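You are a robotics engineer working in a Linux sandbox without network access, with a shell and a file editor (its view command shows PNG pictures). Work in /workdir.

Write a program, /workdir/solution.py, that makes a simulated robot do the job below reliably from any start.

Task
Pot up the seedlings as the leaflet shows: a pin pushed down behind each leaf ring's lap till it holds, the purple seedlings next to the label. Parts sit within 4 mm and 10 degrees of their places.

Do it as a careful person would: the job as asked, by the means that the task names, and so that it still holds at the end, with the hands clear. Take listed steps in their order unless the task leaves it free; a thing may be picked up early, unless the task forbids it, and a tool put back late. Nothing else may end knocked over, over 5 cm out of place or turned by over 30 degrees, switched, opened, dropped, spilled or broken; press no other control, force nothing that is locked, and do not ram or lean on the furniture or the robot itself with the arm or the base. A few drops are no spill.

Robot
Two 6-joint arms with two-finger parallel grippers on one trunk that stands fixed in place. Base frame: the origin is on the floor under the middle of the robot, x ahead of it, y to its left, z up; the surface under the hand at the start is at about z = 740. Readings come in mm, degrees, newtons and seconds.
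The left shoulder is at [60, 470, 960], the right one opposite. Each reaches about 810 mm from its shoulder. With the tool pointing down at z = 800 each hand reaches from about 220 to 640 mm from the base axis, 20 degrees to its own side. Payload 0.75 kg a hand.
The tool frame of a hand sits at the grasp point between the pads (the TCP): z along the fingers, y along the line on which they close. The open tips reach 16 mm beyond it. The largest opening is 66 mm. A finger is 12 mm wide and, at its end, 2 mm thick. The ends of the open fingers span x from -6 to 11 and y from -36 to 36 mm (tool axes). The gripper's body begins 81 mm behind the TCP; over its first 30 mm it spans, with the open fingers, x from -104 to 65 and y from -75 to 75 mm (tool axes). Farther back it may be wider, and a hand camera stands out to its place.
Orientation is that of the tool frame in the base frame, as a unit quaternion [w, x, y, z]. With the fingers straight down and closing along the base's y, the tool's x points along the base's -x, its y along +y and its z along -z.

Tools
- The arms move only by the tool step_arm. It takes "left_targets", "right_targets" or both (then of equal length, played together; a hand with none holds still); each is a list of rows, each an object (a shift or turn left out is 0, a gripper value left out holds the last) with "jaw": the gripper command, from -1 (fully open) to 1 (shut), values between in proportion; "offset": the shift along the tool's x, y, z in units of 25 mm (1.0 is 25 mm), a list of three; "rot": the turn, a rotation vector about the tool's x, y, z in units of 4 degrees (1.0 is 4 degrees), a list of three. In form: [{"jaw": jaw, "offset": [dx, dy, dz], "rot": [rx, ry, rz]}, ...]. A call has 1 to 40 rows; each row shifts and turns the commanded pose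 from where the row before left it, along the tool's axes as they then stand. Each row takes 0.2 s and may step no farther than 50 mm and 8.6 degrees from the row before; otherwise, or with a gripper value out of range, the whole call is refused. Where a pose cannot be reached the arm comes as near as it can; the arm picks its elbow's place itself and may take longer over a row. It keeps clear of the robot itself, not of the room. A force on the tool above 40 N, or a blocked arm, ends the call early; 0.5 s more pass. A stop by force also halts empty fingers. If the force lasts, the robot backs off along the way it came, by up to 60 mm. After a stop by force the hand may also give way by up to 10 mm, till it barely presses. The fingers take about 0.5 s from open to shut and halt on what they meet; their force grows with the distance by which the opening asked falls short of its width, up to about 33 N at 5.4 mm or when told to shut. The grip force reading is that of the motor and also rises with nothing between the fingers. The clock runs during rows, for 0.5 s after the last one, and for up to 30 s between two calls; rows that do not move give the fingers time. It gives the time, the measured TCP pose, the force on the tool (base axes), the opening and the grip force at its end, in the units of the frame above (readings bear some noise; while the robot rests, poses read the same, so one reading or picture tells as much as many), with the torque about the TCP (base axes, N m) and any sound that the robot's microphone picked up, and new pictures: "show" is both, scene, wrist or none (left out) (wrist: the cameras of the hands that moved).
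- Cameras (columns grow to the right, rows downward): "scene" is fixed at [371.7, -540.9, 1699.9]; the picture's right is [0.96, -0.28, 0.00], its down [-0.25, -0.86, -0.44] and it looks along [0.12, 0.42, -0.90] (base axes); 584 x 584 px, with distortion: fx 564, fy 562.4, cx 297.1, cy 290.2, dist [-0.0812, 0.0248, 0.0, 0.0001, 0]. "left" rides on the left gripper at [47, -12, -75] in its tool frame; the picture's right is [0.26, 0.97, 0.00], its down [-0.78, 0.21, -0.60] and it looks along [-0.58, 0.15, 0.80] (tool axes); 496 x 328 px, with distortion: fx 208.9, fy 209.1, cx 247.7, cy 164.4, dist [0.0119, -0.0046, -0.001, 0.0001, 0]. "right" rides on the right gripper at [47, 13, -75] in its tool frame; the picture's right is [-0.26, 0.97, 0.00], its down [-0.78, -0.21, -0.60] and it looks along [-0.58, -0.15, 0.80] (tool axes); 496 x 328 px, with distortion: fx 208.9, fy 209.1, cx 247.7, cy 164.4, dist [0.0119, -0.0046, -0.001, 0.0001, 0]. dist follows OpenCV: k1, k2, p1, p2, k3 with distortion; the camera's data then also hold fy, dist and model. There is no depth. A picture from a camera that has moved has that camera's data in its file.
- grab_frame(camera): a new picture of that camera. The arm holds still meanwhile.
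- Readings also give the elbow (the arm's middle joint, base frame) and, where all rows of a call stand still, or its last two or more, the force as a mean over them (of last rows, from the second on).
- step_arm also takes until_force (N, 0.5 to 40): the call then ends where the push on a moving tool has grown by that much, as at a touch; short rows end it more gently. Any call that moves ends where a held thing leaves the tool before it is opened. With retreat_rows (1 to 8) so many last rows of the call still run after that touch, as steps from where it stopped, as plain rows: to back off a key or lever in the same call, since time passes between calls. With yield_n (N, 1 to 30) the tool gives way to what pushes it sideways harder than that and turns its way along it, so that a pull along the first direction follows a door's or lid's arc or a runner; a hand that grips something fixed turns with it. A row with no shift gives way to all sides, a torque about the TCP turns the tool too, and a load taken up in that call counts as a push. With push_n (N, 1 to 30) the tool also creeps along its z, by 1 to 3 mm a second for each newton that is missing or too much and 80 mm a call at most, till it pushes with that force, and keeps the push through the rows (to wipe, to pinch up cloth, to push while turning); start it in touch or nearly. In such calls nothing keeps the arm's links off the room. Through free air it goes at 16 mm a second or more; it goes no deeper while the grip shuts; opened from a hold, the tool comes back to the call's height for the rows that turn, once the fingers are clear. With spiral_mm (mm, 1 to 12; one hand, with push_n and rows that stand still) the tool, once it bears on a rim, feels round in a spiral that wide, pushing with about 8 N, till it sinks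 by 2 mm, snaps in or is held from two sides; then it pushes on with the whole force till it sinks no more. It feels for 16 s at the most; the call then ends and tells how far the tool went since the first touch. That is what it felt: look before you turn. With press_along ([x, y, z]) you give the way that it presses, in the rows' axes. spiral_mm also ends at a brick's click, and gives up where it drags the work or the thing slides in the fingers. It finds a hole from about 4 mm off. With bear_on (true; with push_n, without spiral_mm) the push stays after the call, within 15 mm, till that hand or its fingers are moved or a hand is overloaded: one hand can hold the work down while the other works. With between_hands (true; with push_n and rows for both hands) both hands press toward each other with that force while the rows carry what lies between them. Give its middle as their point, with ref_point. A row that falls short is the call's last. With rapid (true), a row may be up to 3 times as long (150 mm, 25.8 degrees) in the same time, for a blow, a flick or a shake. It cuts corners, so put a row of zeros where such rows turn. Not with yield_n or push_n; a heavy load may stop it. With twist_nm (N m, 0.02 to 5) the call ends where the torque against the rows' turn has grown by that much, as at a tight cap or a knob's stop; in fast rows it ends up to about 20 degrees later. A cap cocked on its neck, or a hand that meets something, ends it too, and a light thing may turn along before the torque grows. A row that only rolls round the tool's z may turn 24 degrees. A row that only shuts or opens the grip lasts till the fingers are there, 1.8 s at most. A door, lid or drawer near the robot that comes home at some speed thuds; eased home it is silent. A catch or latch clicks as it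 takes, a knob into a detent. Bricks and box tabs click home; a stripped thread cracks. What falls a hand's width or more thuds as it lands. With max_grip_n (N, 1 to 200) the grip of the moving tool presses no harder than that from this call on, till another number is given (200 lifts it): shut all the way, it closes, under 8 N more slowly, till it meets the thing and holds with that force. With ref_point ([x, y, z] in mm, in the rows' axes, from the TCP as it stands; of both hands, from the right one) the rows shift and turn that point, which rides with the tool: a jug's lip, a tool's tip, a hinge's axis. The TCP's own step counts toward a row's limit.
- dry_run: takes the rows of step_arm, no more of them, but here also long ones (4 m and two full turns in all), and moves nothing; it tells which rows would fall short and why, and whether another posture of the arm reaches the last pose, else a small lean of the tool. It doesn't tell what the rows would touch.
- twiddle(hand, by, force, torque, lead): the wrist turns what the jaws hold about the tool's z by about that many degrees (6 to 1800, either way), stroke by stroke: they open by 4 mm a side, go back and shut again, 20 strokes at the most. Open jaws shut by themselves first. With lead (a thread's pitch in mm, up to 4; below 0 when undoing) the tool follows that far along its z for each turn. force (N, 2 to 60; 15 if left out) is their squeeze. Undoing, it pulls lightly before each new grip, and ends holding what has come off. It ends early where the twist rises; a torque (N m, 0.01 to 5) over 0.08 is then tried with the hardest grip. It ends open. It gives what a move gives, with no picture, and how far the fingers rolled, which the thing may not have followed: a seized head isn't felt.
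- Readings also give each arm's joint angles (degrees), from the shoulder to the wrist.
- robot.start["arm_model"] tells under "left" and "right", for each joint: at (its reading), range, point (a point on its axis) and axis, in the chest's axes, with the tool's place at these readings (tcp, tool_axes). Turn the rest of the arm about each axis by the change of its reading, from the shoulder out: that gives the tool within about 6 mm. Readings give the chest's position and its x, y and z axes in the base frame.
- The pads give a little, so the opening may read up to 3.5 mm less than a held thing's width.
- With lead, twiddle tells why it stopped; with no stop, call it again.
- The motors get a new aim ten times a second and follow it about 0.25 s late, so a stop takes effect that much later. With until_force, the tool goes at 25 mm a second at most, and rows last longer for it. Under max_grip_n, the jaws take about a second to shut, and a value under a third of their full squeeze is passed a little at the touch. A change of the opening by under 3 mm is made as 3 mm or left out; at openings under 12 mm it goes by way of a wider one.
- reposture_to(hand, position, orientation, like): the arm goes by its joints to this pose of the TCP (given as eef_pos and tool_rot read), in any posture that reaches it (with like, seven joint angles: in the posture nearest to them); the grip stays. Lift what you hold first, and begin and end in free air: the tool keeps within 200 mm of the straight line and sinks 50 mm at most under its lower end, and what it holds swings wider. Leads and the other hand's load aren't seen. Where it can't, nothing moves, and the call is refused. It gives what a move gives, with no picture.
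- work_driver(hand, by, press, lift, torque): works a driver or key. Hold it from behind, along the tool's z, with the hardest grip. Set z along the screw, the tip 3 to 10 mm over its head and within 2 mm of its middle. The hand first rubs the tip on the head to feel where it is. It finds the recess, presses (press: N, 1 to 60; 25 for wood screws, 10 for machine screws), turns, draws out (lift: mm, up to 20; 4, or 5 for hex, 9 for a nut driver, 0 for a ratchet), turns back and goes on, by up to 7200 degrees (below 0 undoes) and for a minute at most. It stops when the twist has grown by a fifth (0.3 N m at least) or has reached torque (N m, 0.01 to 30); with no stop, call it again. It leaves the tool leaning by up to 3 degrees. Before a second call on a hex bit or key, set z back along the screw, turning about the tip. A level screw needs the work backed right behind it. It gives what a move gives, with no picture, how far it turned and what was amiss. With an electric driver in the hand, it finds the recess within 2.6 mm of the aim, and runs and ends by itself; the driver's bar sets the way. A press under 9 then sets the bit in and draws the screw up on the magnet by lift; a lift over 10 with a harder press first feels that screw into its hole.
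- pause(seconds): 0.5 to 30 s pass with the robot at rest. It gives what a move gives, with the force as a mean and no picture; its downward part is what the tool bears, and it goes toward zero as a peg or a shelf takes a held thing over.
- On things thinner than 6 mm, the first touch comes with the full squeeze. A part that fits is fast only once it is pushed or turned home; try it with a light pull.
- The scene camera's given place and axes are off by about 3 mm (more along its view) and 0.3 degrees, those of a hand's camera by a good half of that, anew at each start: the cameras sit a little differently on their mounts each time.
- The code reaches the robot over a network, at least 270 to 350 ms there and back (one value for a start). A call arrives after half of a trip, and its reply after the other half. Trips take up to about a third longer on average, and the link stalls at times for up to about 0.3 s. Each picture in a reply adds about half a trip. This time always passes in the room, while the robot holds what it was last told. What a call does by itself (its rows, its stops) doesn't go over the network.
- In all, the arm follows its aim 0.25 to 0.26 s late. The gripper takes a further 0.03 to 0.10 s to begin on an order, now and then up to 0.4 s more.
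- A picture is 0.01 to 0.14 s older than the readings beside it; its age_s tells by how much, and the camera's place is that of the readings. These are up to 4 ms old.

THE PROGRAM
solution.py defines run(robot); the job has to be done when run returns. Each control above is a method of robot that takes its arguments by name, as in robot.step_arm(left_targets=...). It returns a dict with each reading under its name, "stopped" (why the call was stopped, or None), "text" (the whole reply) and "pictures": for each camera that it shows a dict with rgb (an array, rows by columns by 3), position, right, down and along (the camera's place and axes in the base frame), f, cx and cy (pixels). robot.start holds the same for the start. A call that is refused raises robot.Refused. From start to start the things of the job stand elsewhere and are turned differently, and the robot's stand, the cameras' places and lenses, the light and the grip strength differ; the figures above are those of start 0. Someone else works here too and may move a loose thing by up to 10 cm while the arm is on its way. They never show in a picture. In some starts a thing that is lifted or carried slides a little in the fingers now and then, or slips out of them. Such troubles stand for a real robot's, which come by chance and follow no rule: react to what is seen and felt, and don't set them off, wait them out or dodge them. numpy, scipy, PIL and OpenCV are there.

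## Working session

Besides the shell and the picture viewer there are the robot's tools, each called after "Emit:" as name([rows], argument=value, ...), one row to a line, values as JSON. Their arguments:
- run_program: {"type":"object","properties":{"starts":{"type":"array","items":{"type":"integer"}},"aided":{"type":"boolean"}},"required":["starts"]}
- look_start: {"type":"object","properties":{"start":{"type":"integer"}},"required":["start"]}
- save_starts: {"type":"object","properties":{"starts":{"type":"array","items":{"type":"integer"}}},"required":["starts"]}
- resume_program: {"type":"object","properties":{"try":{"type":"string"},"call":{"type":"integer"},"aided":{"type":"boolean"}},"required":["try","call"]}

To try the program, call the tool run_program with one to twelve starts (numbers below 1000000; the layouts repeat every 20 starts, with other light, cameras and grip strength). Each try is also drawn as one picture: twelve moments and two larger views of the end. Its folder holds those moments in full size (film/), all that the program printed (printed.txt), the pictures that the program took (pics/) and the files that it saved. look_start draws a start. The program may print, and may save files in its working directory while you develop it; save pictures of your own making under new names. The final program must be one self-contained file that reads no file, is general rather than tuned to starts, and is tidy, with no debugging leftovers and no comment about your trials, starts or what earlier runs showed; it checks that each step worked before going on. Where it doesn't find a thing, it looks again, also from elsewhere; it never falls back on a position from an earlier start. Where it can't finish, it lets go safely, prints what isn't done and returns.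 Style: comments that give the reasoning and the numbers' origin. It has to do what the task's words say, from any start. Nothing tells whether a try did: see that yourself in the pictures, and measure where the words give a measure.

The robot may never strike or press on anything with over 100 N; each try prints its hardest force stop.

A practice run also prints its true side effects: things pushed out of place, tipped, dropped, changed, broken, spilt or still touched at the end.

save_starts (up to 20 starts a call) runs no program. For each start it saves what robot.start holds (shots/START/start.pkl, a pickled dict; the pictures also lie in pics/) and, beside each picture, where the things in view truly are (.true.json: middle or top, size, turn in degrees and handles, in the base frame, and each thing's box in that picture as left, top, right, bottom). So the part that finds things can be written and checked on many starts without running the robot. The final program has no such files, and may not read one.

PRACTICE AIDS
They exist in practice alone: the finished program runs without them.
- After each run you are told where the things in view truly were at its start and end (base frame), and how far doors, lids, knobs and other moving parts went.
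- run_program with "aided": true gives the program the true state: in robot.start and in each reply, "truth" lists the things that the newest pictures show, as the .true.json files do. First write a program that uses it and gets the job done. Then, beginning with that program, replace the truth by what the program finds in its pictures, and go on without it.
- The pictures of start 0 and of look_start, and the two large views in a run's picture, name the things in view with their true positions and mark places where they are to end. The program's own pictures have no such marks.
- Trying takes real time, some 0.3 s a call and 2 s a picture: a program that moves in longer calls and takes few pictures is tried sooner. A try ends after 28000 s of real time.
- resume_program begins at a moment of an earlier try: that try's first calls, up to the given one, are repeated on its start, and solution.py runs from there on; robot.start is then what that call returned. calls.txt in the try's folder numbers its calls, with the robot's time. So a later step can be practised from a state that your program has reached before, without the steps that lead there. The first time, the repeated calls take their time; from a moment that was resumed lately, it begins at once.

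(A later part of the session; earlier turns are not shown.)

```bash
cd /workdir && cat src/s9*.py
```

```text
    # -- finding, taking and carrying parts --

    def note(self, parts):
        """Remember parts that a picture shows outside their seats."""
        others = [*map(self.on_tray, self.seated.values()), *self.doubtful]
        for part in parts:
            if all(apart(part.place, other.place) > 25 for other in others if other.is_like(part)):
                self.forget(part.place)
                self.loose.append(part)

    def forget(self, place):
        self.loose = [part for part in self.loose if apart(part.place, place) > 20]

    def pass_over(self, part, noted_at):
        """Give up on a part that doesn't look from near as it did from afar."""
        self.forget(noted_at)
        if isinstance(part, Ring):
            self.doubtful.append(part)

    def search(self, view, wanted, centre, half):
        """Note the parts of one kind round a place, on the boards or on the mat."""
        found = wanted.search(view, centre, half)
        self.note(part.put(at(part.place, TABLE + part.HEIGHT), part.axes)
                  if self.on_mat(part.place) and not self.over_tray(part.place) else part for part in found)

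    def find(self, arm, wanted):
        """A loose part like the wanted one. The table is looked over from its board or from where one was lost."""
        side = np.sign(arm.shoulder[1])
        board = self.mat.middle + [-30, 310 * side, 0]  # a board lies on each side of the mat
        first = board if arm.lost_at is None else arm.lost_at
        # Outward the hand stays over the board: its camera sees the table's end from there, and a wall may follow.
        spots = [first] + [board + [x, y * side, 0] for x in (-100, 40) for y in range(40, -400, -100)]
        views = []
        for spot in sorted(spots, key=lambda spot: min(apart(spot, board), apart(spot, first))):
            parts = [part for part in self.loose if part.is_like(wanted)]
            if parts and spot is not arm.lost_at:
                return min(parts, key=lambda part: apart(part.place, first))
            spot = at(spot, BOARD + wanted.HEIGHT)
            if apart(spot, arm.shoulder) < 720:
                views.append(look_at(arm, spot, 0, 5, 935))
                self.search(views[-1], wanted, spot, 170)
        if not isinstance(wanted, Ring):
            raise Trouble(f"no {wanted.NAME} is seen")
        return self.stand_ring_up(arm, views)

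    def without_seated(self, view):
        for part in self.seated.values():
            self.on_tray(part).hide(view)
        return view

    def green_patches(self, views):
        """The places in some pictures where a ring may be that doesn't sit in the tray."""
        return [patch for view in views for patch in FallenRing.search(self.without_seated(view))]

    def see_patch(self, arm, place):
        """Look at a green patch from four sides. Returns the ring there, upright or fallen, or None."""
        # Standing back by 60 mm, the camera sees the ring's ends at a slant.
        sides = [look_at(arm, place - 60 * heading(arm.facing(place) + twist), twist, 0, CLEAR) for twist in (-130, -45, 45, 130)]
        upright = [ring for view in sides for ring in Ring.search(self.without_seated(view), place, 40) if ring.sure]
        if len(upright) > 1:
            return upright[0]
        patch = min(self.green_patches(sides), key=lambda one: apart(one.place, place), default=None)
        return patch and patch.fit(sides)

    def clear_tray(self, arm):
        """Take a ring that lies on the tray back to where it came from, so that the next one isn't set down on it."""
        views = [look_at(arm, at(self.tray, PLATE), twist, 0, 935) for twist in (-45, 45)]
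        patch = next((patch for patch in self.green_patches(views) if self.over_tray(patch.place, 5)
                      and all(apart(patch.place, part.place) > 25 for part in self.loose)), None)
        ring = patch and self.see_patch(arm, patch.place)
        if isinstance(ring, Ring):
            self.note([ring])
            arm.lost_at = ring.place
        elif ring and self.over_tray(ring.place, 5):
            board = self.see_board(arm)
            ground = arm.source.foot if isinstance(arm.source, Ring) else board.point(FallenRing.SPOT)
            self.move_fallen(arm, ring, board, ground, -75, 0)  # lying crosswise, it can't roll off the board's outer edge

    def stand_ring_up(self, arm, views):
        """Tip a fallen ring that those pictures show over until its lap is on top. Returns it as it then stands.

        The hand takes it leaning outward and lets go leaning inward. That turns it by 55 degrees
        or more, and it falls the rest of a quarter turn by itself. The gripper's body then comes
        close to the board, so the other rings must have left it.
        """
        board, self.doubtful = self.see_board(arm), []
        spot = board.point(FallenRing.SPOT)

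        def accessible(ring):  # the open hand keeps 50 mm from the card, and doesn't go out past the board or the mat
            x, y, _ = board.local(ring.place)
            return x < BOARD_HALF[0] - 50 * (y > -80) and y < BOARD_HALF[1] or self.on_mat(ring.place)

        patches = Part.distinct(filter(accessible, self.green_patches(views)))
        for place in sorted((patch.place for patch in patches), key=lambda place: apart(place, spot)):
            for _ in range(6):  # three quarter turns, and some that fail
                ring = self.see_patch(arm, place)
                if isinstance(ring, Ring):
                    return ring
                if not (ring and accessible(ring)):
                    break
                place = self.move_fallen(arm, ring, board, spot, 0, -45)
        raise Trouble("no ring is seen")

    def move_fallen(self, arm, ring, board, ground, twist, lean):
        """Take a fallen ring, and let go of it above a place with the hand turned and leaning so. Returns where."""
        pins = board.point(np.concatenate([HOLDERS + up * UP for up in np.linspace(0, Pin.HEIGHT, 9)]))
        near = {socket: self.on_tray(part) for (name, socket), part in self.seated.items()
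                if name == "ring" and apart(self.on_tray(part).place, ring.place) < 70}
        grips = [hand for hand in ring.grips(arm) if not ring.in_the_way(hand, pins)]
        if not grips:
            raise Stuck("the hand can't get at a fallen ring")
        hand = min(grips, key=lambda hand: any(ring.in_the_way(hand, other.point(Ring.RIM)) for other in near.values()))
        middle, spot = hand.local(ring.place), ground + np.hypot(Ring.RADIUS, Ring.HEIGHT / 2) * UP
        arm.opening = ring.OPENING
        arm.travel(hand.place + ring.LOOK * UP, hand.axes, CLEAR)
        try:
            arm.bring(middle, ring.place, hand.axes, 1.2)
            with squeezing(arm):
                axes = attitude(arm.facing(spot) + twist, lean)
                arm.travel(spot + 25 * UP - axes @ middle, axes, CLEAR)
                arm.bring(middle, spot, axes, 3.0, 4.0)
        except Trouble as trouble:
            raise Stuck(f"a fallen ring can't be moved: {trouble}") from trouble
        self.let_go(arm, ring)
        for socket in near:  # a finger may have caught one of them, too
            self.examine(arm, ring_seat(socket), socket)
        return spot

    def see_board(self, arm):
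        """Find the pins' board. The hand faces the mat, so that the row of pins runs across the picture."""
        for dx, dy in sorted(itertools.product((0, -70, 70), (0, -50, 50, 100)), key=np.linalg.norm):
            spot = self.mat.middle + [dx - 30, dy + 215, 0]
            fit = search_board(look_at(arm, spot, -85 - arm.facing(spot), 10, 960), spot)
            if fit:
                return Body(at(fit.values, self.board), about_z(fit.values[2]))
        raise Trouble("the pins' board is not seen")

    def take_pin(self, arm, goal):
        """Pins are too thin to be told from afar, so the hand goes from holder to holder."""
        for _ in HOLDERS:
            self.board_pose = self.board_pose or self.see_board(arm)
            holder = self.board_pose.point(HOLDERS[self.holder % len(HOLDERS)])
            try:
                self.take(arm, Pin(holder + Pin.HEIGHT * UP, np.eye(3)), goal)
                break
            except Trouble:
                self.board_pose, self.holder = None, self.holder + 1  # perhaps the board has been moved
        else:
            raise Trouble("no pin is found")
        arm.move(arm.grip.place + 35 * UP, step=8, free=False)
        if arm.place[2] < arm.grip.place[2] + 26 and arm.width > SHUT:  # the board's weight makes the arm sag by 13 mm
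            arm.move(arm.grip.place, step=8, free=False)
            self.let_go(arm, goal)
            raise Trouble("the pin sticks in its holder")
        arm.jaws(0)  # to be pushed home, it needs the hardest grip

    def take(self, arm, part, *goals):
        """Grip a part so that the arm can take it to the goals."""
        arm.opening, arm.lost_at = part.OPENING, part.place
        for _ in range(5):
            part = part.upright(arm.facing(part.place) - 185 - part.yaw if isinstance(part, Pin) else 0)
            held = plan_grip(arm, part, *goals)
            if not held:
                raise Trouble(f"the {part.NAME} is out of the {arm.side} arm's reach")
            view = arm.travel(*part.raised(part.LOOK).hand_pose(held), CLEAR, look=True)
            seen = part.locate(view)
            if not seen:
                self.pass_over(part, arm.lost_at)
                if not isinstance(part, Pin):
                    self.search(view, part, part.place, 130)
                raise Trouble(f"the {part.NAME} is no longer where it was")
            shift, twist, _ = seen.off(part)
            part = seen.upright(0 if seen.sure else 60)  # a lap that isn't seen may be behind a finger
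            if seen.sure and shift < 5 and twist < 8:
                break
        else:
            if not seen.sure:
                self.pass_over(part, arm.lost_at)
            raise Trouble(f"the {part.NAME} is not seen clearly")
        place, axes = part.hand_pose(held)
        place = at(place, seen.hand_pose(held)[0][2])  # a tilted ring's wall is higher on one side
        arm.move(place + (part.LOOK - 20) * UP, axes)
        arm.move(place, axes, 10)
        arm.trim(held.place, place + axes @ held.place, 1.2, 1.2 if isinstance(part, Ring) else 2)
        arm.jaws(*part.GRIP, rows=7)
        if arm.width < SHUT:
            self.let_go(arm, part)
            raise Trouble(f"the fingers have missed the {part.NAME}")
        arm.held = part.within(arm.tool)
        # A part that has stood askew in the tray is not to be put back there, but on flat ground.
        if not (self.over_tray(part.place) and arm.source and arm.source.is_like(part)):
            arm.source, arm.grip = part, arm.tool
        self.forget(arm.lost_at)

    def carry(self, arm, goal, height):
        """Take the held part to a pose, and see how it now lies in the hand. Returns the picture."""
        if arm.slack(*goal.hand_pose(arm.held)) < -5:
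            self.put_back(arm)
            raise Trouble(f"the {goal.NAME} can't be taken to its place as it is held")
        view = arm.travel(*goal.hand_pose(arm.held), height, look=True)
        for shift in 0 * UP, 25 * UP, 12 * arm.axes[:, 1]:  # against another background it may show better
            view = arm.move(arm.place + shift, look=True) if shift.any() else view
            part = arm.width > SHUT and arm.held.carried(view.tool).locate(view, gripped=True)
            if part:
                arm.held, arm.lost_at = part.within(view.tool), part.place
                break
        else:
            if arm.width < SHUT:
                arm.held = None
                raise Trouble(f"the {goal.NAME} is no longer in the hand")
            if not isinstance(goal, Seedling):  # its ring forgives a few millimetres
                raise Trouble(f"the {goal.NAME} is not seen clearly in the hand")
        arm.held.carried(view.tool).hide(view)
        return view

    def hover(self, arm, seat):
        """Carry the held part close above its seat, until both it and the tray are seen to stay put. Returns the picture."""
        (high, low), height = arm.held.HOVERS, arm.held.CARRY
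        above, from_afar = high, np.inf
        for _ in range(8):
            view = self.carry(arm, self.on_tray(seat).raised(above), height)
            moved = self.track_tray(view)
            if moved is None and from_afar > 3:  # too little of it shows from here
                from_afar, moved = self.see_tray(arm), np.inf
            if above == low and (moved or 0) < 3 and not arm.astray:
                return view
            above, height = (high, arm.held.CARRY) if (moved or 0) > 10 or arm.astray else (low, 0)
        raise Trouble("the tray does not stay put")

    def lower(self, arm, goal, entry, end, within=0.7):
        """Line the held part's foot up over its goal at one height, and lower it to another."""
        foot, axes = arm.held.foot, goal.hand_pose(arm.held)[1]
        arm.bring(foot, at(goal.foot, entry), axes, within, step=4.0)
        arm.move(arm.place - (arm.point(foot)[2] - end) * UP, step=3.0, free=False)

    def let_go(self, arm, part):
        """Open the hand and lift it clear. Returns the picture from above."""
        arm.held = arm.lost_at = None
        arm.jaws(part.OPENING, rows=3)
        view = arm.move(arm.place + (part.LOOK + 5) * UP, look=True)
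        arm.opening = OPEN
        return view

    def put_back(self, arm):
        """Set the held part down where it first came from."""
        part = arm.source
        if arm.slack(*part.hand_pose(arm.held)) < -5:  # it has swung too far in the fingers to be set upright there
            part = part.put(part.place, arm.grip.axes @ arm.held.axes)
        arm.travel(*part.raised(30).hand_pose(arm.held), part.CARRY)
        self.lower(arm, part, part.foot[2] + 26, part.foot[2] + 1)
        self.let_go(arm, part)
        self.note([part])

    def examine(self, arm, seat, socket, view=None, leeway=1.0):
        """The part that is seen at a seat, or None. It counts as seated within the task's limits, and else as loose."""
        part = None
        self.seated.pop((seat.NAME, socket), None)
        for twist in 0, -30, 30:
            if twist or not view:
                view = look_at(arm, self.on_tray(seat).place, twist, 5, seat.place[2] + 90)
                self.track_tray(view, seat)
            goal = self.on_tray(seat)
            part = goal.locate(view) or part
            shift, twist, tilt = part.off(goal) if part else (np.inf, 0, 0)
            if max(shift / 4, twist / MOST_TWIST, tilt / 6) < leeway and part.sure:
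                self.seated[seat.NAME, socket], arm.lost_at = self.in_tray(part), None
                self.forget(part.place)
                return part
        if part:
            arm.lost_at = part.place
            self.note([part])
        return part

    def check(self, arm, seat, socket, view=None, leeway=1.0):
< truncated lines 275-295 >
...:
                self.clear_tray(arm)
            self.take(arm, self.find(arm, seat), self.on_tray(seat))
            if not self.on_mat(arm.source.place):
                # The arm's readings are a little off that far from the tray, and a pin's height can't be seen.
                self.board += (arm.source.foot[2] - self.board) / 2
        ring = arm.held.carried(arm.tool)
        if ring.off(self.on_tray(seat))[0] < 4:  # it stands in its collar, and only has to be turned
            arm.move(*ring.upright(wrap(self.tray[2] - ring.yaw)).hand_pose(arm.held), step=3.0, free=False)
        else:
            self.hover(arm, seat)
            goal, foot = self.on_tray(seat), arm.held.foot
            # The collar leaves it 1 mm all round. Once it is half way in, it may drop the rest.
            arm.bring(foot, at(goal.place, COLLAR + 3), goal.hand_pose(arm.held)[1], 2.0, 4.0)
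            arm.ease(foot, at(goal.place, COLLAR), 4)
        self.check(arm, seat, socket, self.let_go(arm, seat))

    def see_ring(self, view, ring, tilt=1.0):
        """The ring under the pin, or None. The pin hides the lap, so the ring's turn is taken as it was."""
        view.arm.held.carried(view.tool).hide(view)
        seen = ring.fit(view, (3, 3, 2, tilt, tilt), lap_known=True)
        return seen and seen.put(seen.place, about_z(ring.yaw - seen.yaw) @ seen.axes)

    def seat_pin(self, socket):
        arm, (high, low) = self.use(self.left), Pin.HOVERS
        seat = Pin(Ring.POCKET + (Pin.HEIGHT - Pin.DEPTH) * UP, np.eye(3))  # in the ring's frame
        ring = self.on_tray(self.seated["ring", socket])
        fresh = not arm.held
        if fresh:
            self.take_pin(arm, seat.carried(ring))
        # First the pin is held beside the lap, where neither hides the other.
        view = self.carry(arm, seat.moved([0, -7, high, 0, 0, 0]).carried(ring).upright(), Pin.CARRY)
        if fresh:  # now it is known where its point stood, in case it has to be put back
            arm.source = arm.held.carried(arm.grip)
            # If the closing fingers have jolted it up, its length is misjudged, and it seems to lie beside their middle.
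            if abs(arm.held.place[1]) > 1.8:
                self.put_back(arm)
                raise Trouble("the pin sits badly in the fingers")
        ring = ring.fit(view, (3, 3, 2, 1, 1), lap_known=True)
        if not ring or not ring.sure:
            self.see_tray(arm)
            self.check(arm, ring_seat(socket), socket)
            raise Trouble("the ring's lap is not seen")
        pin, tip = seat.carried(ring).upright(), arm.held.foot
        ring = self.see_ring(arm.move(*pin.raised(low).hand_pose(arm.held), step=8, look=True), ring) or ring
        # Pushed onto the leaf's edge, the pin would throw the ring over. So it is first eased in and looked at.
        # Once it is in, it may tilt the ring a little, but must not be drawn back: the ring would come along.
        arm.ease(tip, ring.point(Ring.POCKET), 4)
        seen = self.see_ring(arm.look(), ring, 4.0)
        point = seen and seen.local(arm.point(tip))
        if not seen or point[2] > -2 or abs(np.hypot(*point[:2]) + Ring.POCKET[1]) > 3.5:
            raise Trouble("the pin has missed the gap behind the lap")
        # The loose ring turns with the pin, which is therefore pushed down where the lap ought to be.
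        # The push ends about 1 mm farther out than it is aimed, which is 2.5 degrees of the ring.
        home = ring.upright(self.tray[2] + 2.5 - ring.yaw).point(Ring.POCKET) - (Pin.DEPTH + 4.5) * UP
        for _ in range(5):
            arm.press(tip, home, 26)
            if arm.snapped or arm.point(tip)[2] > home[2] + 2 or arm.width < SHUT:
                break
            # That deep without a snap, it has slid up in the fingers. They take it anew, nearer its end.
            arm.jaws(8)
            arm.move(arm.place + 6 * UP, step=3.0)
            arm.jaws(0)
        if not arm.snapped:
            raise Trouble("the pin does not snap in")
        arm.trim(tip, home, 0.8, np.inf, 2)
        # A pin that has got outside the lap may snap, too, but would fall when let go. Its lower
        # half then shows, whether its place is reckoned from the fingers or from the ring.
        view = arm.look()
        outside = seat.moved([0, -3, 0, 0, 0, 0]).carried(self.see_ring(view, ring, 4.0) or ring)
        if min(arm.held.carried(view.tool).contrast(view, 25, 34), outside.contrast(view, 27, 36)) > 40:
            raise Trouble("the pin has gone down outside the lap")
        view, self.holder = self.let_go(arm, seat), self.holder + 1
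        from_aside = (look_at(arm, ring.place, twist, 5, ring.place[2] + 70) for twist in (-30, 30))
        if not any(seat.stands_in(ring, one) for one in itertools.chain([view], from_aside)):
            raise Stuck("the pin does not stand in its ring")
        self.seated["pin", socket] = seat.carried(ring_seat(socket))
        self.check(arm, ring_seat(socket), socket, view)

    def relay_place(self, seedling, seat):
        """A free place on the mat where the right hand can leave a seedling for the left one, both most upright."""
        spots = self.mat.places(21)  # the plug's foot needs 14 mm, the open hand 70 from whatever is tall
        spots = spots[~self.over_tray(spots, 23) & (spots[:, 0] > 250)]  # nearer, the arm would meet the trunk
        others = [part.place for part in self.loose if apart(part.place, seedling.place) > 20]
        for other in *placed(np.r_[SOCKETS, [SLOT]], self.tray), *others, *self.missing:
            spots = spots[np.linalg.norm((spots - other)[:, :2], axis=1) > 75]
        far = np.maximum(*(np.linalg.norm((spots - arm.shoulder)[:, :2], axis=1) for arm in (self.left, self.right)))
        for lean, yaw in itertools.product(range(0, 31, 4), range(0, 360, 20) if len(spots) else ()):
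            place = seedling.put(at(spots[far.argmin()], TABLE + seedling.HEIGHT), about_z(self.tray[2] + yaw))
            farther = place.put(place.place + 6 * heading(self.left.facing(place.place)), place.axes)  # as it may land
            if any(holds(self.left, (farther, self.on_tray(seat)), lean)) and any(holds(self.right, (place, seedling), lean)):
                return place
        raise Trouble("there is no room on the mat to pass the seedling on")

    def relay(self, seat):
        """The seedlings are out of the left arm's reach, and the rings out of the right one's."""
        arm, tray = self.use(self.right), self.tray
        # The arms read one place up to 10 mm apart, which would set the plug on the tray's edge. So they are made to agree.
        if self.see_tray(arm) < 20:
            arm.error[6:8] += (tray - self.tray)[:2]
            self.tray = tray
        seedling = arm.source if arm.held else self.find(arm, seat)
        place = self.relay_place(seedling.upright(), seat)
        if not arm.held:
            self.take(arm, seedling, place)
        self.carry(arm, place.raised(30), Seedling.CARRY)
        self.lower(arm, place, PLATE + 4, TABLE, 2.0)
        seedling = arm.held.carried(arm.tool).locate(arm.look(), gripped=True)
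        if seedling and seedling.tilt > 10:
            raise Trouble("the seedling does not stand flat on the mat")
        seedling = place.locate(self.let_go(arm, place))
        if not seedling:
            self.left.lost_at = place.place
            raise Trouble("the seedling is not seen where it was set down")
        self.note([seedling])
        return seedling

    def next_seedling(self, seat):
        """A seedling that the left hand can take. If it has missed one, both cameras first look for that."""
        lost_at = self.left.lost_at
        for looker in None, self.left, self.right:
            if looker and lost_at is not None:
                self.search(look_at(self.use(looker), lost_at, 0, 5, 935), seat, lost_at, 130)
            # From farther than 615 mm the hand would have to lean by over 15 degrees, and would meet the ring less exactly.
            near = [part for part in self.loose if part.is_like(seat) and apart(part.place, self.left.shoulder) < 615
                    and plan_grip(self.left, part.upright(), self.on_tray(seat))]
            if near:
                return near[-1]
        if lost_at is not None and all(apart(part.place, lost_at) > 100 for part in self.loose):
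            self.missing.append(lost_at)
        return self.relay(seat)

    def seat_seedling(self, socket):
        arm, seat = self.use(self.left), seedling_seat(socket)
        if self.dropped_in(arm, seat, socket):
            return
        if not arm.held:
            seedling = self.next_seedling(seat)
            self.take(self.use(arm), seedling, self.on_tray(seat))
        self.hover(arm, seat)
        # Opening inside the ring, a finger would hook it. So the fingers stay 3 mm above it, and the plug drops the rest.
        goal, foot, rim = self.on_tray(seat), arm.held.foot, SEAT + Ring.HEIGHT
        end = rim + 3 + max((foot - TIP_CORNERS) @ goal.hand_pose(arm.held)[1][2])
        self.lower(arm, goal, rim + 3, end)
        arm.trim(foot, at(goal.place, end), 0.8, 1.5, 4)
        for _ in range(5):
            if arm.point(foot)[2] < end - 1.5:  # the last step has overshot
                arm.nudge(at(goal.place, end) - arm.point(foot), foot)
        view = self.let_go(arm, seat)
        self.check(arm, seat, socket, view)
        self.turn_ring_back(arm, socket, view)

    def turn_ring_back(self, arm, socket, view):
        """A plug that drops in may turn its ring. That is undone only by half, as the plug may turn along."""
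        view.hide(self.on_tray(self.seated["seedling", socket]).hulls()[1], 1)
        ring = self.on_tray(ring_seat(socket)).fit(view, (2, 2, 2, 0.5, 0.5), lap_known=True)
        if not ring:
            return
        # The lap tells the turn better than the pin does, but in hard light the pin may be taken for its edge.
        by_pin = Pin.bearing_in(ring, view)
        twist = wrap(self.tray[2] - ring.yaw) - (0 if ring.sure and abs(by_pin) < 7 else by_pin)
        if abs(twist) > MOST_TWIST:
            # The plug leaves no room for a finger, so the ring is taken from outside.
            middle, seat, arm.opening = at(TIP, 0), seedling_seat(socket), Seedling.OPENING
            arm.move(ring.place + 20 * UP - arm.axes @ middle)
            arm.bring(middle, ring.place, arm.axes)
            with squeezing(arm):
                turned = ring.put(ring.place, about_z(twist / 2) @ ring.axes)
                arm.move(*turned.hand_pose(ring.within(arm.tool)), step=3.0, free=False)
            self.check(arm, seat, socket, self.let_go(arm, seat))

    def seat_label(self, socket):
        arm = self.use(self.right)
        seat = self.in_tray(self.on_tray(Label(SLOT + 62 * UP, np.eye(3))).seen_from(arm.shoulder))
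        if self.dropped_in(arm, seat, socket):
            return
        if not arm.held:
            self.see_tray(arm)
            self.take(arm, self.find(arm, seat).seen_from(arm.shoulder), self.on_tray(seat))
        # Past the label the tray shows well enough to tell whether it has been moved, but not to place it better.
        tray, view = self.tray, self.carry(arm, self.on_tray(seat).raised(60), Label.CARRY)
        if (self.track_tray(view) or 0) > 10:
            raise Trouble("the tray has been moved")
        self.tray = tray
        # The slot's funnel forgives 2 mm, so the slot itself is measured, with the label's point drawn back beside it.
        mouth = seat.raised(SLOT[2] - seat.foot[2])
        place, axes = self.on_tray(mouth).hand_pose(arm.held)
        closer = fit_slot(arm.move(place + axes @ [14, 26, -28], axes, 8, look=True), self.tray)
        self.tray = self.tray if closer is None else closer
        goal, tip = self.on_tray(seat), arm.held.foot
        arm.move(*self.on_tray(mouth).raised(6).hand_pose(arm.held), step=4.0)
        # It goes in without force, and from 4 N on it would slide out of the fingers.
        arm.ease(tip, at(goal.foot, SLOT[2]), 7)
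        if arm.point(tip)[2] < SLOT[2] - 4:
            arm.press(tip, goal.foot, 2)
        # On the slot's edge it may have slid or swung in the fingers, and would fall over when let go.
        label = arm.held.carried(arm.tool)
        label = label.locate(arm.look()) or label
        arm.held, (shift, _, tilt) = label.within(arm.tool), label.off(goal)
        if shift > 7 or tilt > 8:
            raise Trouble("the label has met the slot's edge")
        self.check(arm, seat, socket, self.let_go(arm, seat))

    def inspect(self, _):
        """A last look at the seedlings, which the hand may have brushed when it came with the next part."""
        self.see_tray(self.use(self.left))
        for socket in range(6):
            self.check(self.left, seedling_seat(socket), socket, leeway=1.4)
        self.inspected = True

    def undone(self):
        """What is still to do, in the leaflet's order."""
        parts = [(name, socket) for name, count in (("ring", 6), ("pin", 6), ("seedling", 6), ("label", 1))
                 for socket in range(count) if (name, socket) not in self.seated]
        return [("tray", 0)] * (not self.tray_within(2)) + parts + [("last look", 0)] * (not self.inspected)

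    def work(self):
        """Do the first step that isn't done, until none is left or one has failed eight times."""
        steps = {"tray": self.seat_tray, "ring": self.seat_ring, "pin": self.seat_pin, "seedling": self.seat_seedling,
                 "label": self.seat_label, "last look": self.inspect}
        while self.undone():
            name, socket = self.undone()[0]
            try:
                for arm in self.left, self.right:
                    if arm.held and arm.held.NAME != name:
                        self.put_back(self.use(arm))
                steps[name](socket)
            except Trouble as trouble:
                print(f"{name} {socket + 1}: {trouble}")
                self.failures[name, socket] += 1
                if self.failures[name, socket] > 7 or isinstance(trouble, Stuck):
                    raise

    def leave(self, arm):
        """Set down what the hand still holds, and take the hand away."""
        if arm.held:
            self.put_back(self.use(arm))
        park(arm)


def run(robot):
    job = Job(robot)
    try:
        for arm in job.left, job.right:
            arm.reposture(arm.shoulder + REST, DOWN)
        job.work()
    except (Trouble, robot.Refused) as trouble:
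        print(f"Giving up: {trouble}")
    for arm in job.left, job.right:
        try:
            job.leave(arm)
        except (Trouble, robot.Refused) as trouble:
            print(f"The {arm.side} hand is not clear: {trouble}")
    undone = ", ".join(f"{name} {socket + 1}" for name, socket in job.undone())
    print(f"Not done: {undone}" if undone else "All six seedlings are potted up, and the label is in.")
```

```bash
cd /workdir && sed -n '/^class FallenRing/,$p' src/s5*.py; grep -n "def squeezing" -B3 -A28 solution.py; grep -n "doubtful\|def on_mat\|self.missing" solution.py; grep -n "^def turn\b\|^def turn(" -A6 solution.py; grep -n "^def heading" -A5 solution.py; grep -n "^def attitude" -A8 solution.py; sed -n '/def check(self, arm, seat/,/ring = arm.held.carried/p' src/s9*.py
```

```text
class FallenRing(Body):
    """A ring that lies on its side or stands on its head. Its frame lies in its middle.

    Its pale edge and its lap then hardly show. So it is told by its green outline, and which
    end is the rim stays unknown.
    """

    SHAPE = np.concatenate([circle(end * Ring.HEIGHT / 2 * UP, Ring.RADIUS) for end in (-1, 1)])
    # It is gripped from outside, the tips 7 mm past its middle: they then clear a tray that it lies against.
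    IN_HAND, OPENING, LOOK = np.array([3.5, 0.0, 9.0]), 54.0, 45.0
    SPOT = np.array([-85.0, 60.0, 0.0])  # where it is stood up on the pins' board, far from them and from the card

    def grips(self, arm):
        """The poses in which an arm's hand can take it, those that lean farthest outward first."""
        outward, lying = arm.facing(self.place), abs(self.tilt - 90) < 45
        facing = outward + lying * wrap(bearing(self.axes[:, 2]) - outward, 180)
        # Far off, the whole hand tips outward. Nearer to the ring's end, a finger gets past a pin beside it.
        for tip, lean, twist, shift in itertools.product((0, 9, 18), range(24, -1, -2), (0, -15, 15, 180), (0, 7, 14)):
            axes = turn(tip * heading(outward - 90)) @ attitude(facing + twist, lean)
            middle = self.IN_HAND + [-shift, 0, 0 if lying else 5]  # on its head, it is taken above its lap
            hand = Body(self.place - axes @ middle, axes)
            if all(arm.slack(hand.place + up * UP, axes) > -2 for up in (0, self.LOOK)):
                yield hand

    @staticmethod
    def in_the_way(hand, points):
        """Whether any of some points is under or between the last 65 mm of the fingers that are open for it."""
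        return (np.abs(hand.local(points) - [2.5, 0, -16]) < [10, 45, 33]).all(1).any()

    @staticmethod
    def green(view):
        """Where a picture has a leaf's warm green, however much the gloss on its top has paled it."""
        red, green, blue = np.moveaxis(view.balanced(), 2, 0)
        return ndimage.binary_opening((green > 1.04 * np.maximum(red, blue)) & (red > 0.95 * blue) & (view.free > 0))

    @classmethod
    def search(cls, view):
        """The green patches below a camera that fill more than half of a circle as wide as a ring's diagonal."""
        green, seen, grid = view.plan(np.float32(cls.green(view)), view.eye, BOARD + Ring.RADIUS, 200, 2.0)
        share = local_mean(green, seen, np.hypot(*np.meshgrid(*[np.arange(-24, 25, 2)] * 2)) < 25, 0.8)
        return [cls(grid[index], np.eye(3)) for index in peaks(share, 3, 25) if share[index] > 0.5]

    def fit(self, views):
        """The ring whose outline fits the green patch near this place in pictures from all sides, or None.

        An outline is told by how far it reaches in each of 32 directions, where nothing hides it.
        What goes on for 10 mm past a ring's corners belongs to a second one, and counts as hidden, too.
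        """
        ways, outlines = circle((0, 0, 0), 1, 32)[:, :2].T, []
        ball = self.place + np.concatenate([circle((0, 0, 0), 35) @ about_y(angle) for angle in range(0, 180, 20)])
        for view in views:
            near = view.silhouette(ball)
            patches = ndimage.label(self.green(view) & near)[0]
            sizes = np.bincount(patches[patches > 0], minlength=1)
            if sizes.max() > 300:
                pixels = np.argwhere(patches == sizes.argmax())[:, ::-1]
                free = sample(ndimage.minimum_filter(view.free * near, 5), pixels[(pixels @ ways).argmax(0)]) > 0
                outlines.append((view, ways[:, free], (pixels @ ways).max(0)[free]))

        def misses(values):
            points = self.moved(np.r_[values, 0]).point(self.SHAPE)
            return np.concatenate([(view.project(points) @ way).max(0) - reach for view, way, reach in outlines])

        if len(outlines) < 3:
            return None
        starts = [np.zeros(5)] + [np.r_[0, 0, 0, 90 * heading(yaw)[:2]] for yaw in range(0, 180, 30)]
        best = min((least_squares(misses, start, loss="soft_l1", max_nfev=30) for start in starts), key=lambda fit: fit.cost)
        return self.moved(np.r_[best.x, 0]) if np.median(np.abs(best.fun)) < 2 else None  # blur makes 1 px


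1427-
1428-
1429-@contextlib.contextmanager
1430:def squeezing(arm):
1431-    """Hold a ring from outside for a while, squashed by 3 mm, which takes about 1.5 N.
1432-
1433-    At 5 mm the leaf would tear. So the opening is set: feeling for a force, the fingers overshoot.
1434-    """
1435-    for gap in 4, -3:
1436-        arm.jaws(2 * Ring.RADIUS + gap)
1437-    try:
1438-        yield
1439-    finally:
1440-        arm.jaws(2 * Ring.RADIUS + 0.5)  # freed all at once, it would jump aside
1441-
1442-
1443-def park(arm):
1444-    if np.linalg.norm(arm.place - arm.shoulder - REST) > 40:
1445-        arm.travel(arm.shoulder + REST, DOWN, 930)
1446-
1447-
1448-class Job:
1449-    def __init__(self, robot):
1450-        self.left, self.right = Arm(robot, "left"), Arm(robot, "right")
1451-        self.tray = self.goal = self.mat = None  # the tray's pose, where it is best worked on, and the mat
1452-        self.seated = {}  # what sits in the tray, by kind and socket, in the tray's frame
1453-        self.loose = []  # parts that were seen elsewhere
1454-        self.doubtful = []  # rings that show no rim and lap from near: they may stand on their heads, and are left until last
1455-        self.missing = []  # places where a seedling was lost, and may still lie
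1456-        self.board = BOARD  # height of the rings' and pins' board as the left arm reads it
1457-        self.board_pose, self.holder = None, 0  # that board, and the holder whose pin is next
1458-        self.failures = collections.Counter()  # of each step
1454:        self.doubtful = []  # rings that show no rim and lap from near: they may stand on their heads, and are left until last
1455:        self.missing = []  # places where a seedling was lost, and may still lie
1532:    def on_mat(self, point):
1645:        others = [*map(self.on_tray, self.seated.values()), *self.doubtful]
1658:            self.doubtful.append(part)
1726:        board, self.doubtful = self.see_board(arm), []
2019:        for other in *placed(np.r_[SOCKETS, [SLOT]], self.tray), *others, *self.missing:
2064:            self.missing.append(lost_at)
42:def turn(vector):
43-    """Rotation matrix of a rotation vector."""
44-    return cv2.Rodrigues(np.radians(np.asarray(vector, float)))[0]
45-
46-
47-def turn_of(matrix):
48-    """Rotation vector of a rotation matrix."""
72:def heading(angle):
73-    return about_z(angle)[:, 0]
74-
75-
76-def at(xy, z):
77-    return np.array([xy[0], xy[1], z], float)
89:def attitude(yaw, lean=0.0):
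90-    """Tool axes with level jaws, facing `yaw`, the tips leaning that way by `lean`."""
91-    return about_z(yaw) @ about_y(-lean) @ DOWN
92-
93-
94-def placed(points, pose):
95-    """Points of a thing's own frame in the base frame; pose is (x, y, yaw)."""
96-    return np.asarray(points, float) @ about_z(pose[2]).T + at(pose, 0)
97-
    def check(self, arm, seat, socket, view=None, leeway=1.0):
        part = self.examine(arm, seat, socket, view, leeway)
        if not part:  # it may lie across its seat, and only a ring can be cleared away from there
            raise (Trouble if isinstance(seat, Ring) else Stuck)(f"the {seat.NAME} is not seen in its place")
        if (seat.NAME, socket) not in self.seated:
            shift, *angles = part.off(self.on_tray(seat))
            raise Trouble(f"the {seat.NAME} sits {shift:.1f} mm and {max(angles):.0f} degrees off")

    def dropped_in(self, arm, seat, socket):
        """Whether a part that has left the hand too early has landed in its seat, where no second one must go."""
        if self.failures[seat.NAME, socket] and not arm.held:
            self.examine(arm, seat, socket)
        return (seat.NAME, socket) in self.seated

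    # -- steps 2 to 6. Each may be begun anew, also with its part in the hand. --

    def seat_ring(self, socket):
        arm, seat = self.use(self.left), ring_seat(socket)
        if self.dropped_in(arm, seat, socket):
            return
        if not arm.held:
            if self.failures["ring", socket] or self.failures["pin", socket]:
                self.clear_tray(arm)
            self.take(arm, self.find(arm, seat), self.on_tray(seat))
            if not self.on_mat(arm.source.place):
                # The arm's readings are a little off that far from the tray, and a pin's height can't be seen.
                self.board += (arm.source.foot[2] - self.board) / 2
        ring = arm.held.carried(arm.tool)
```

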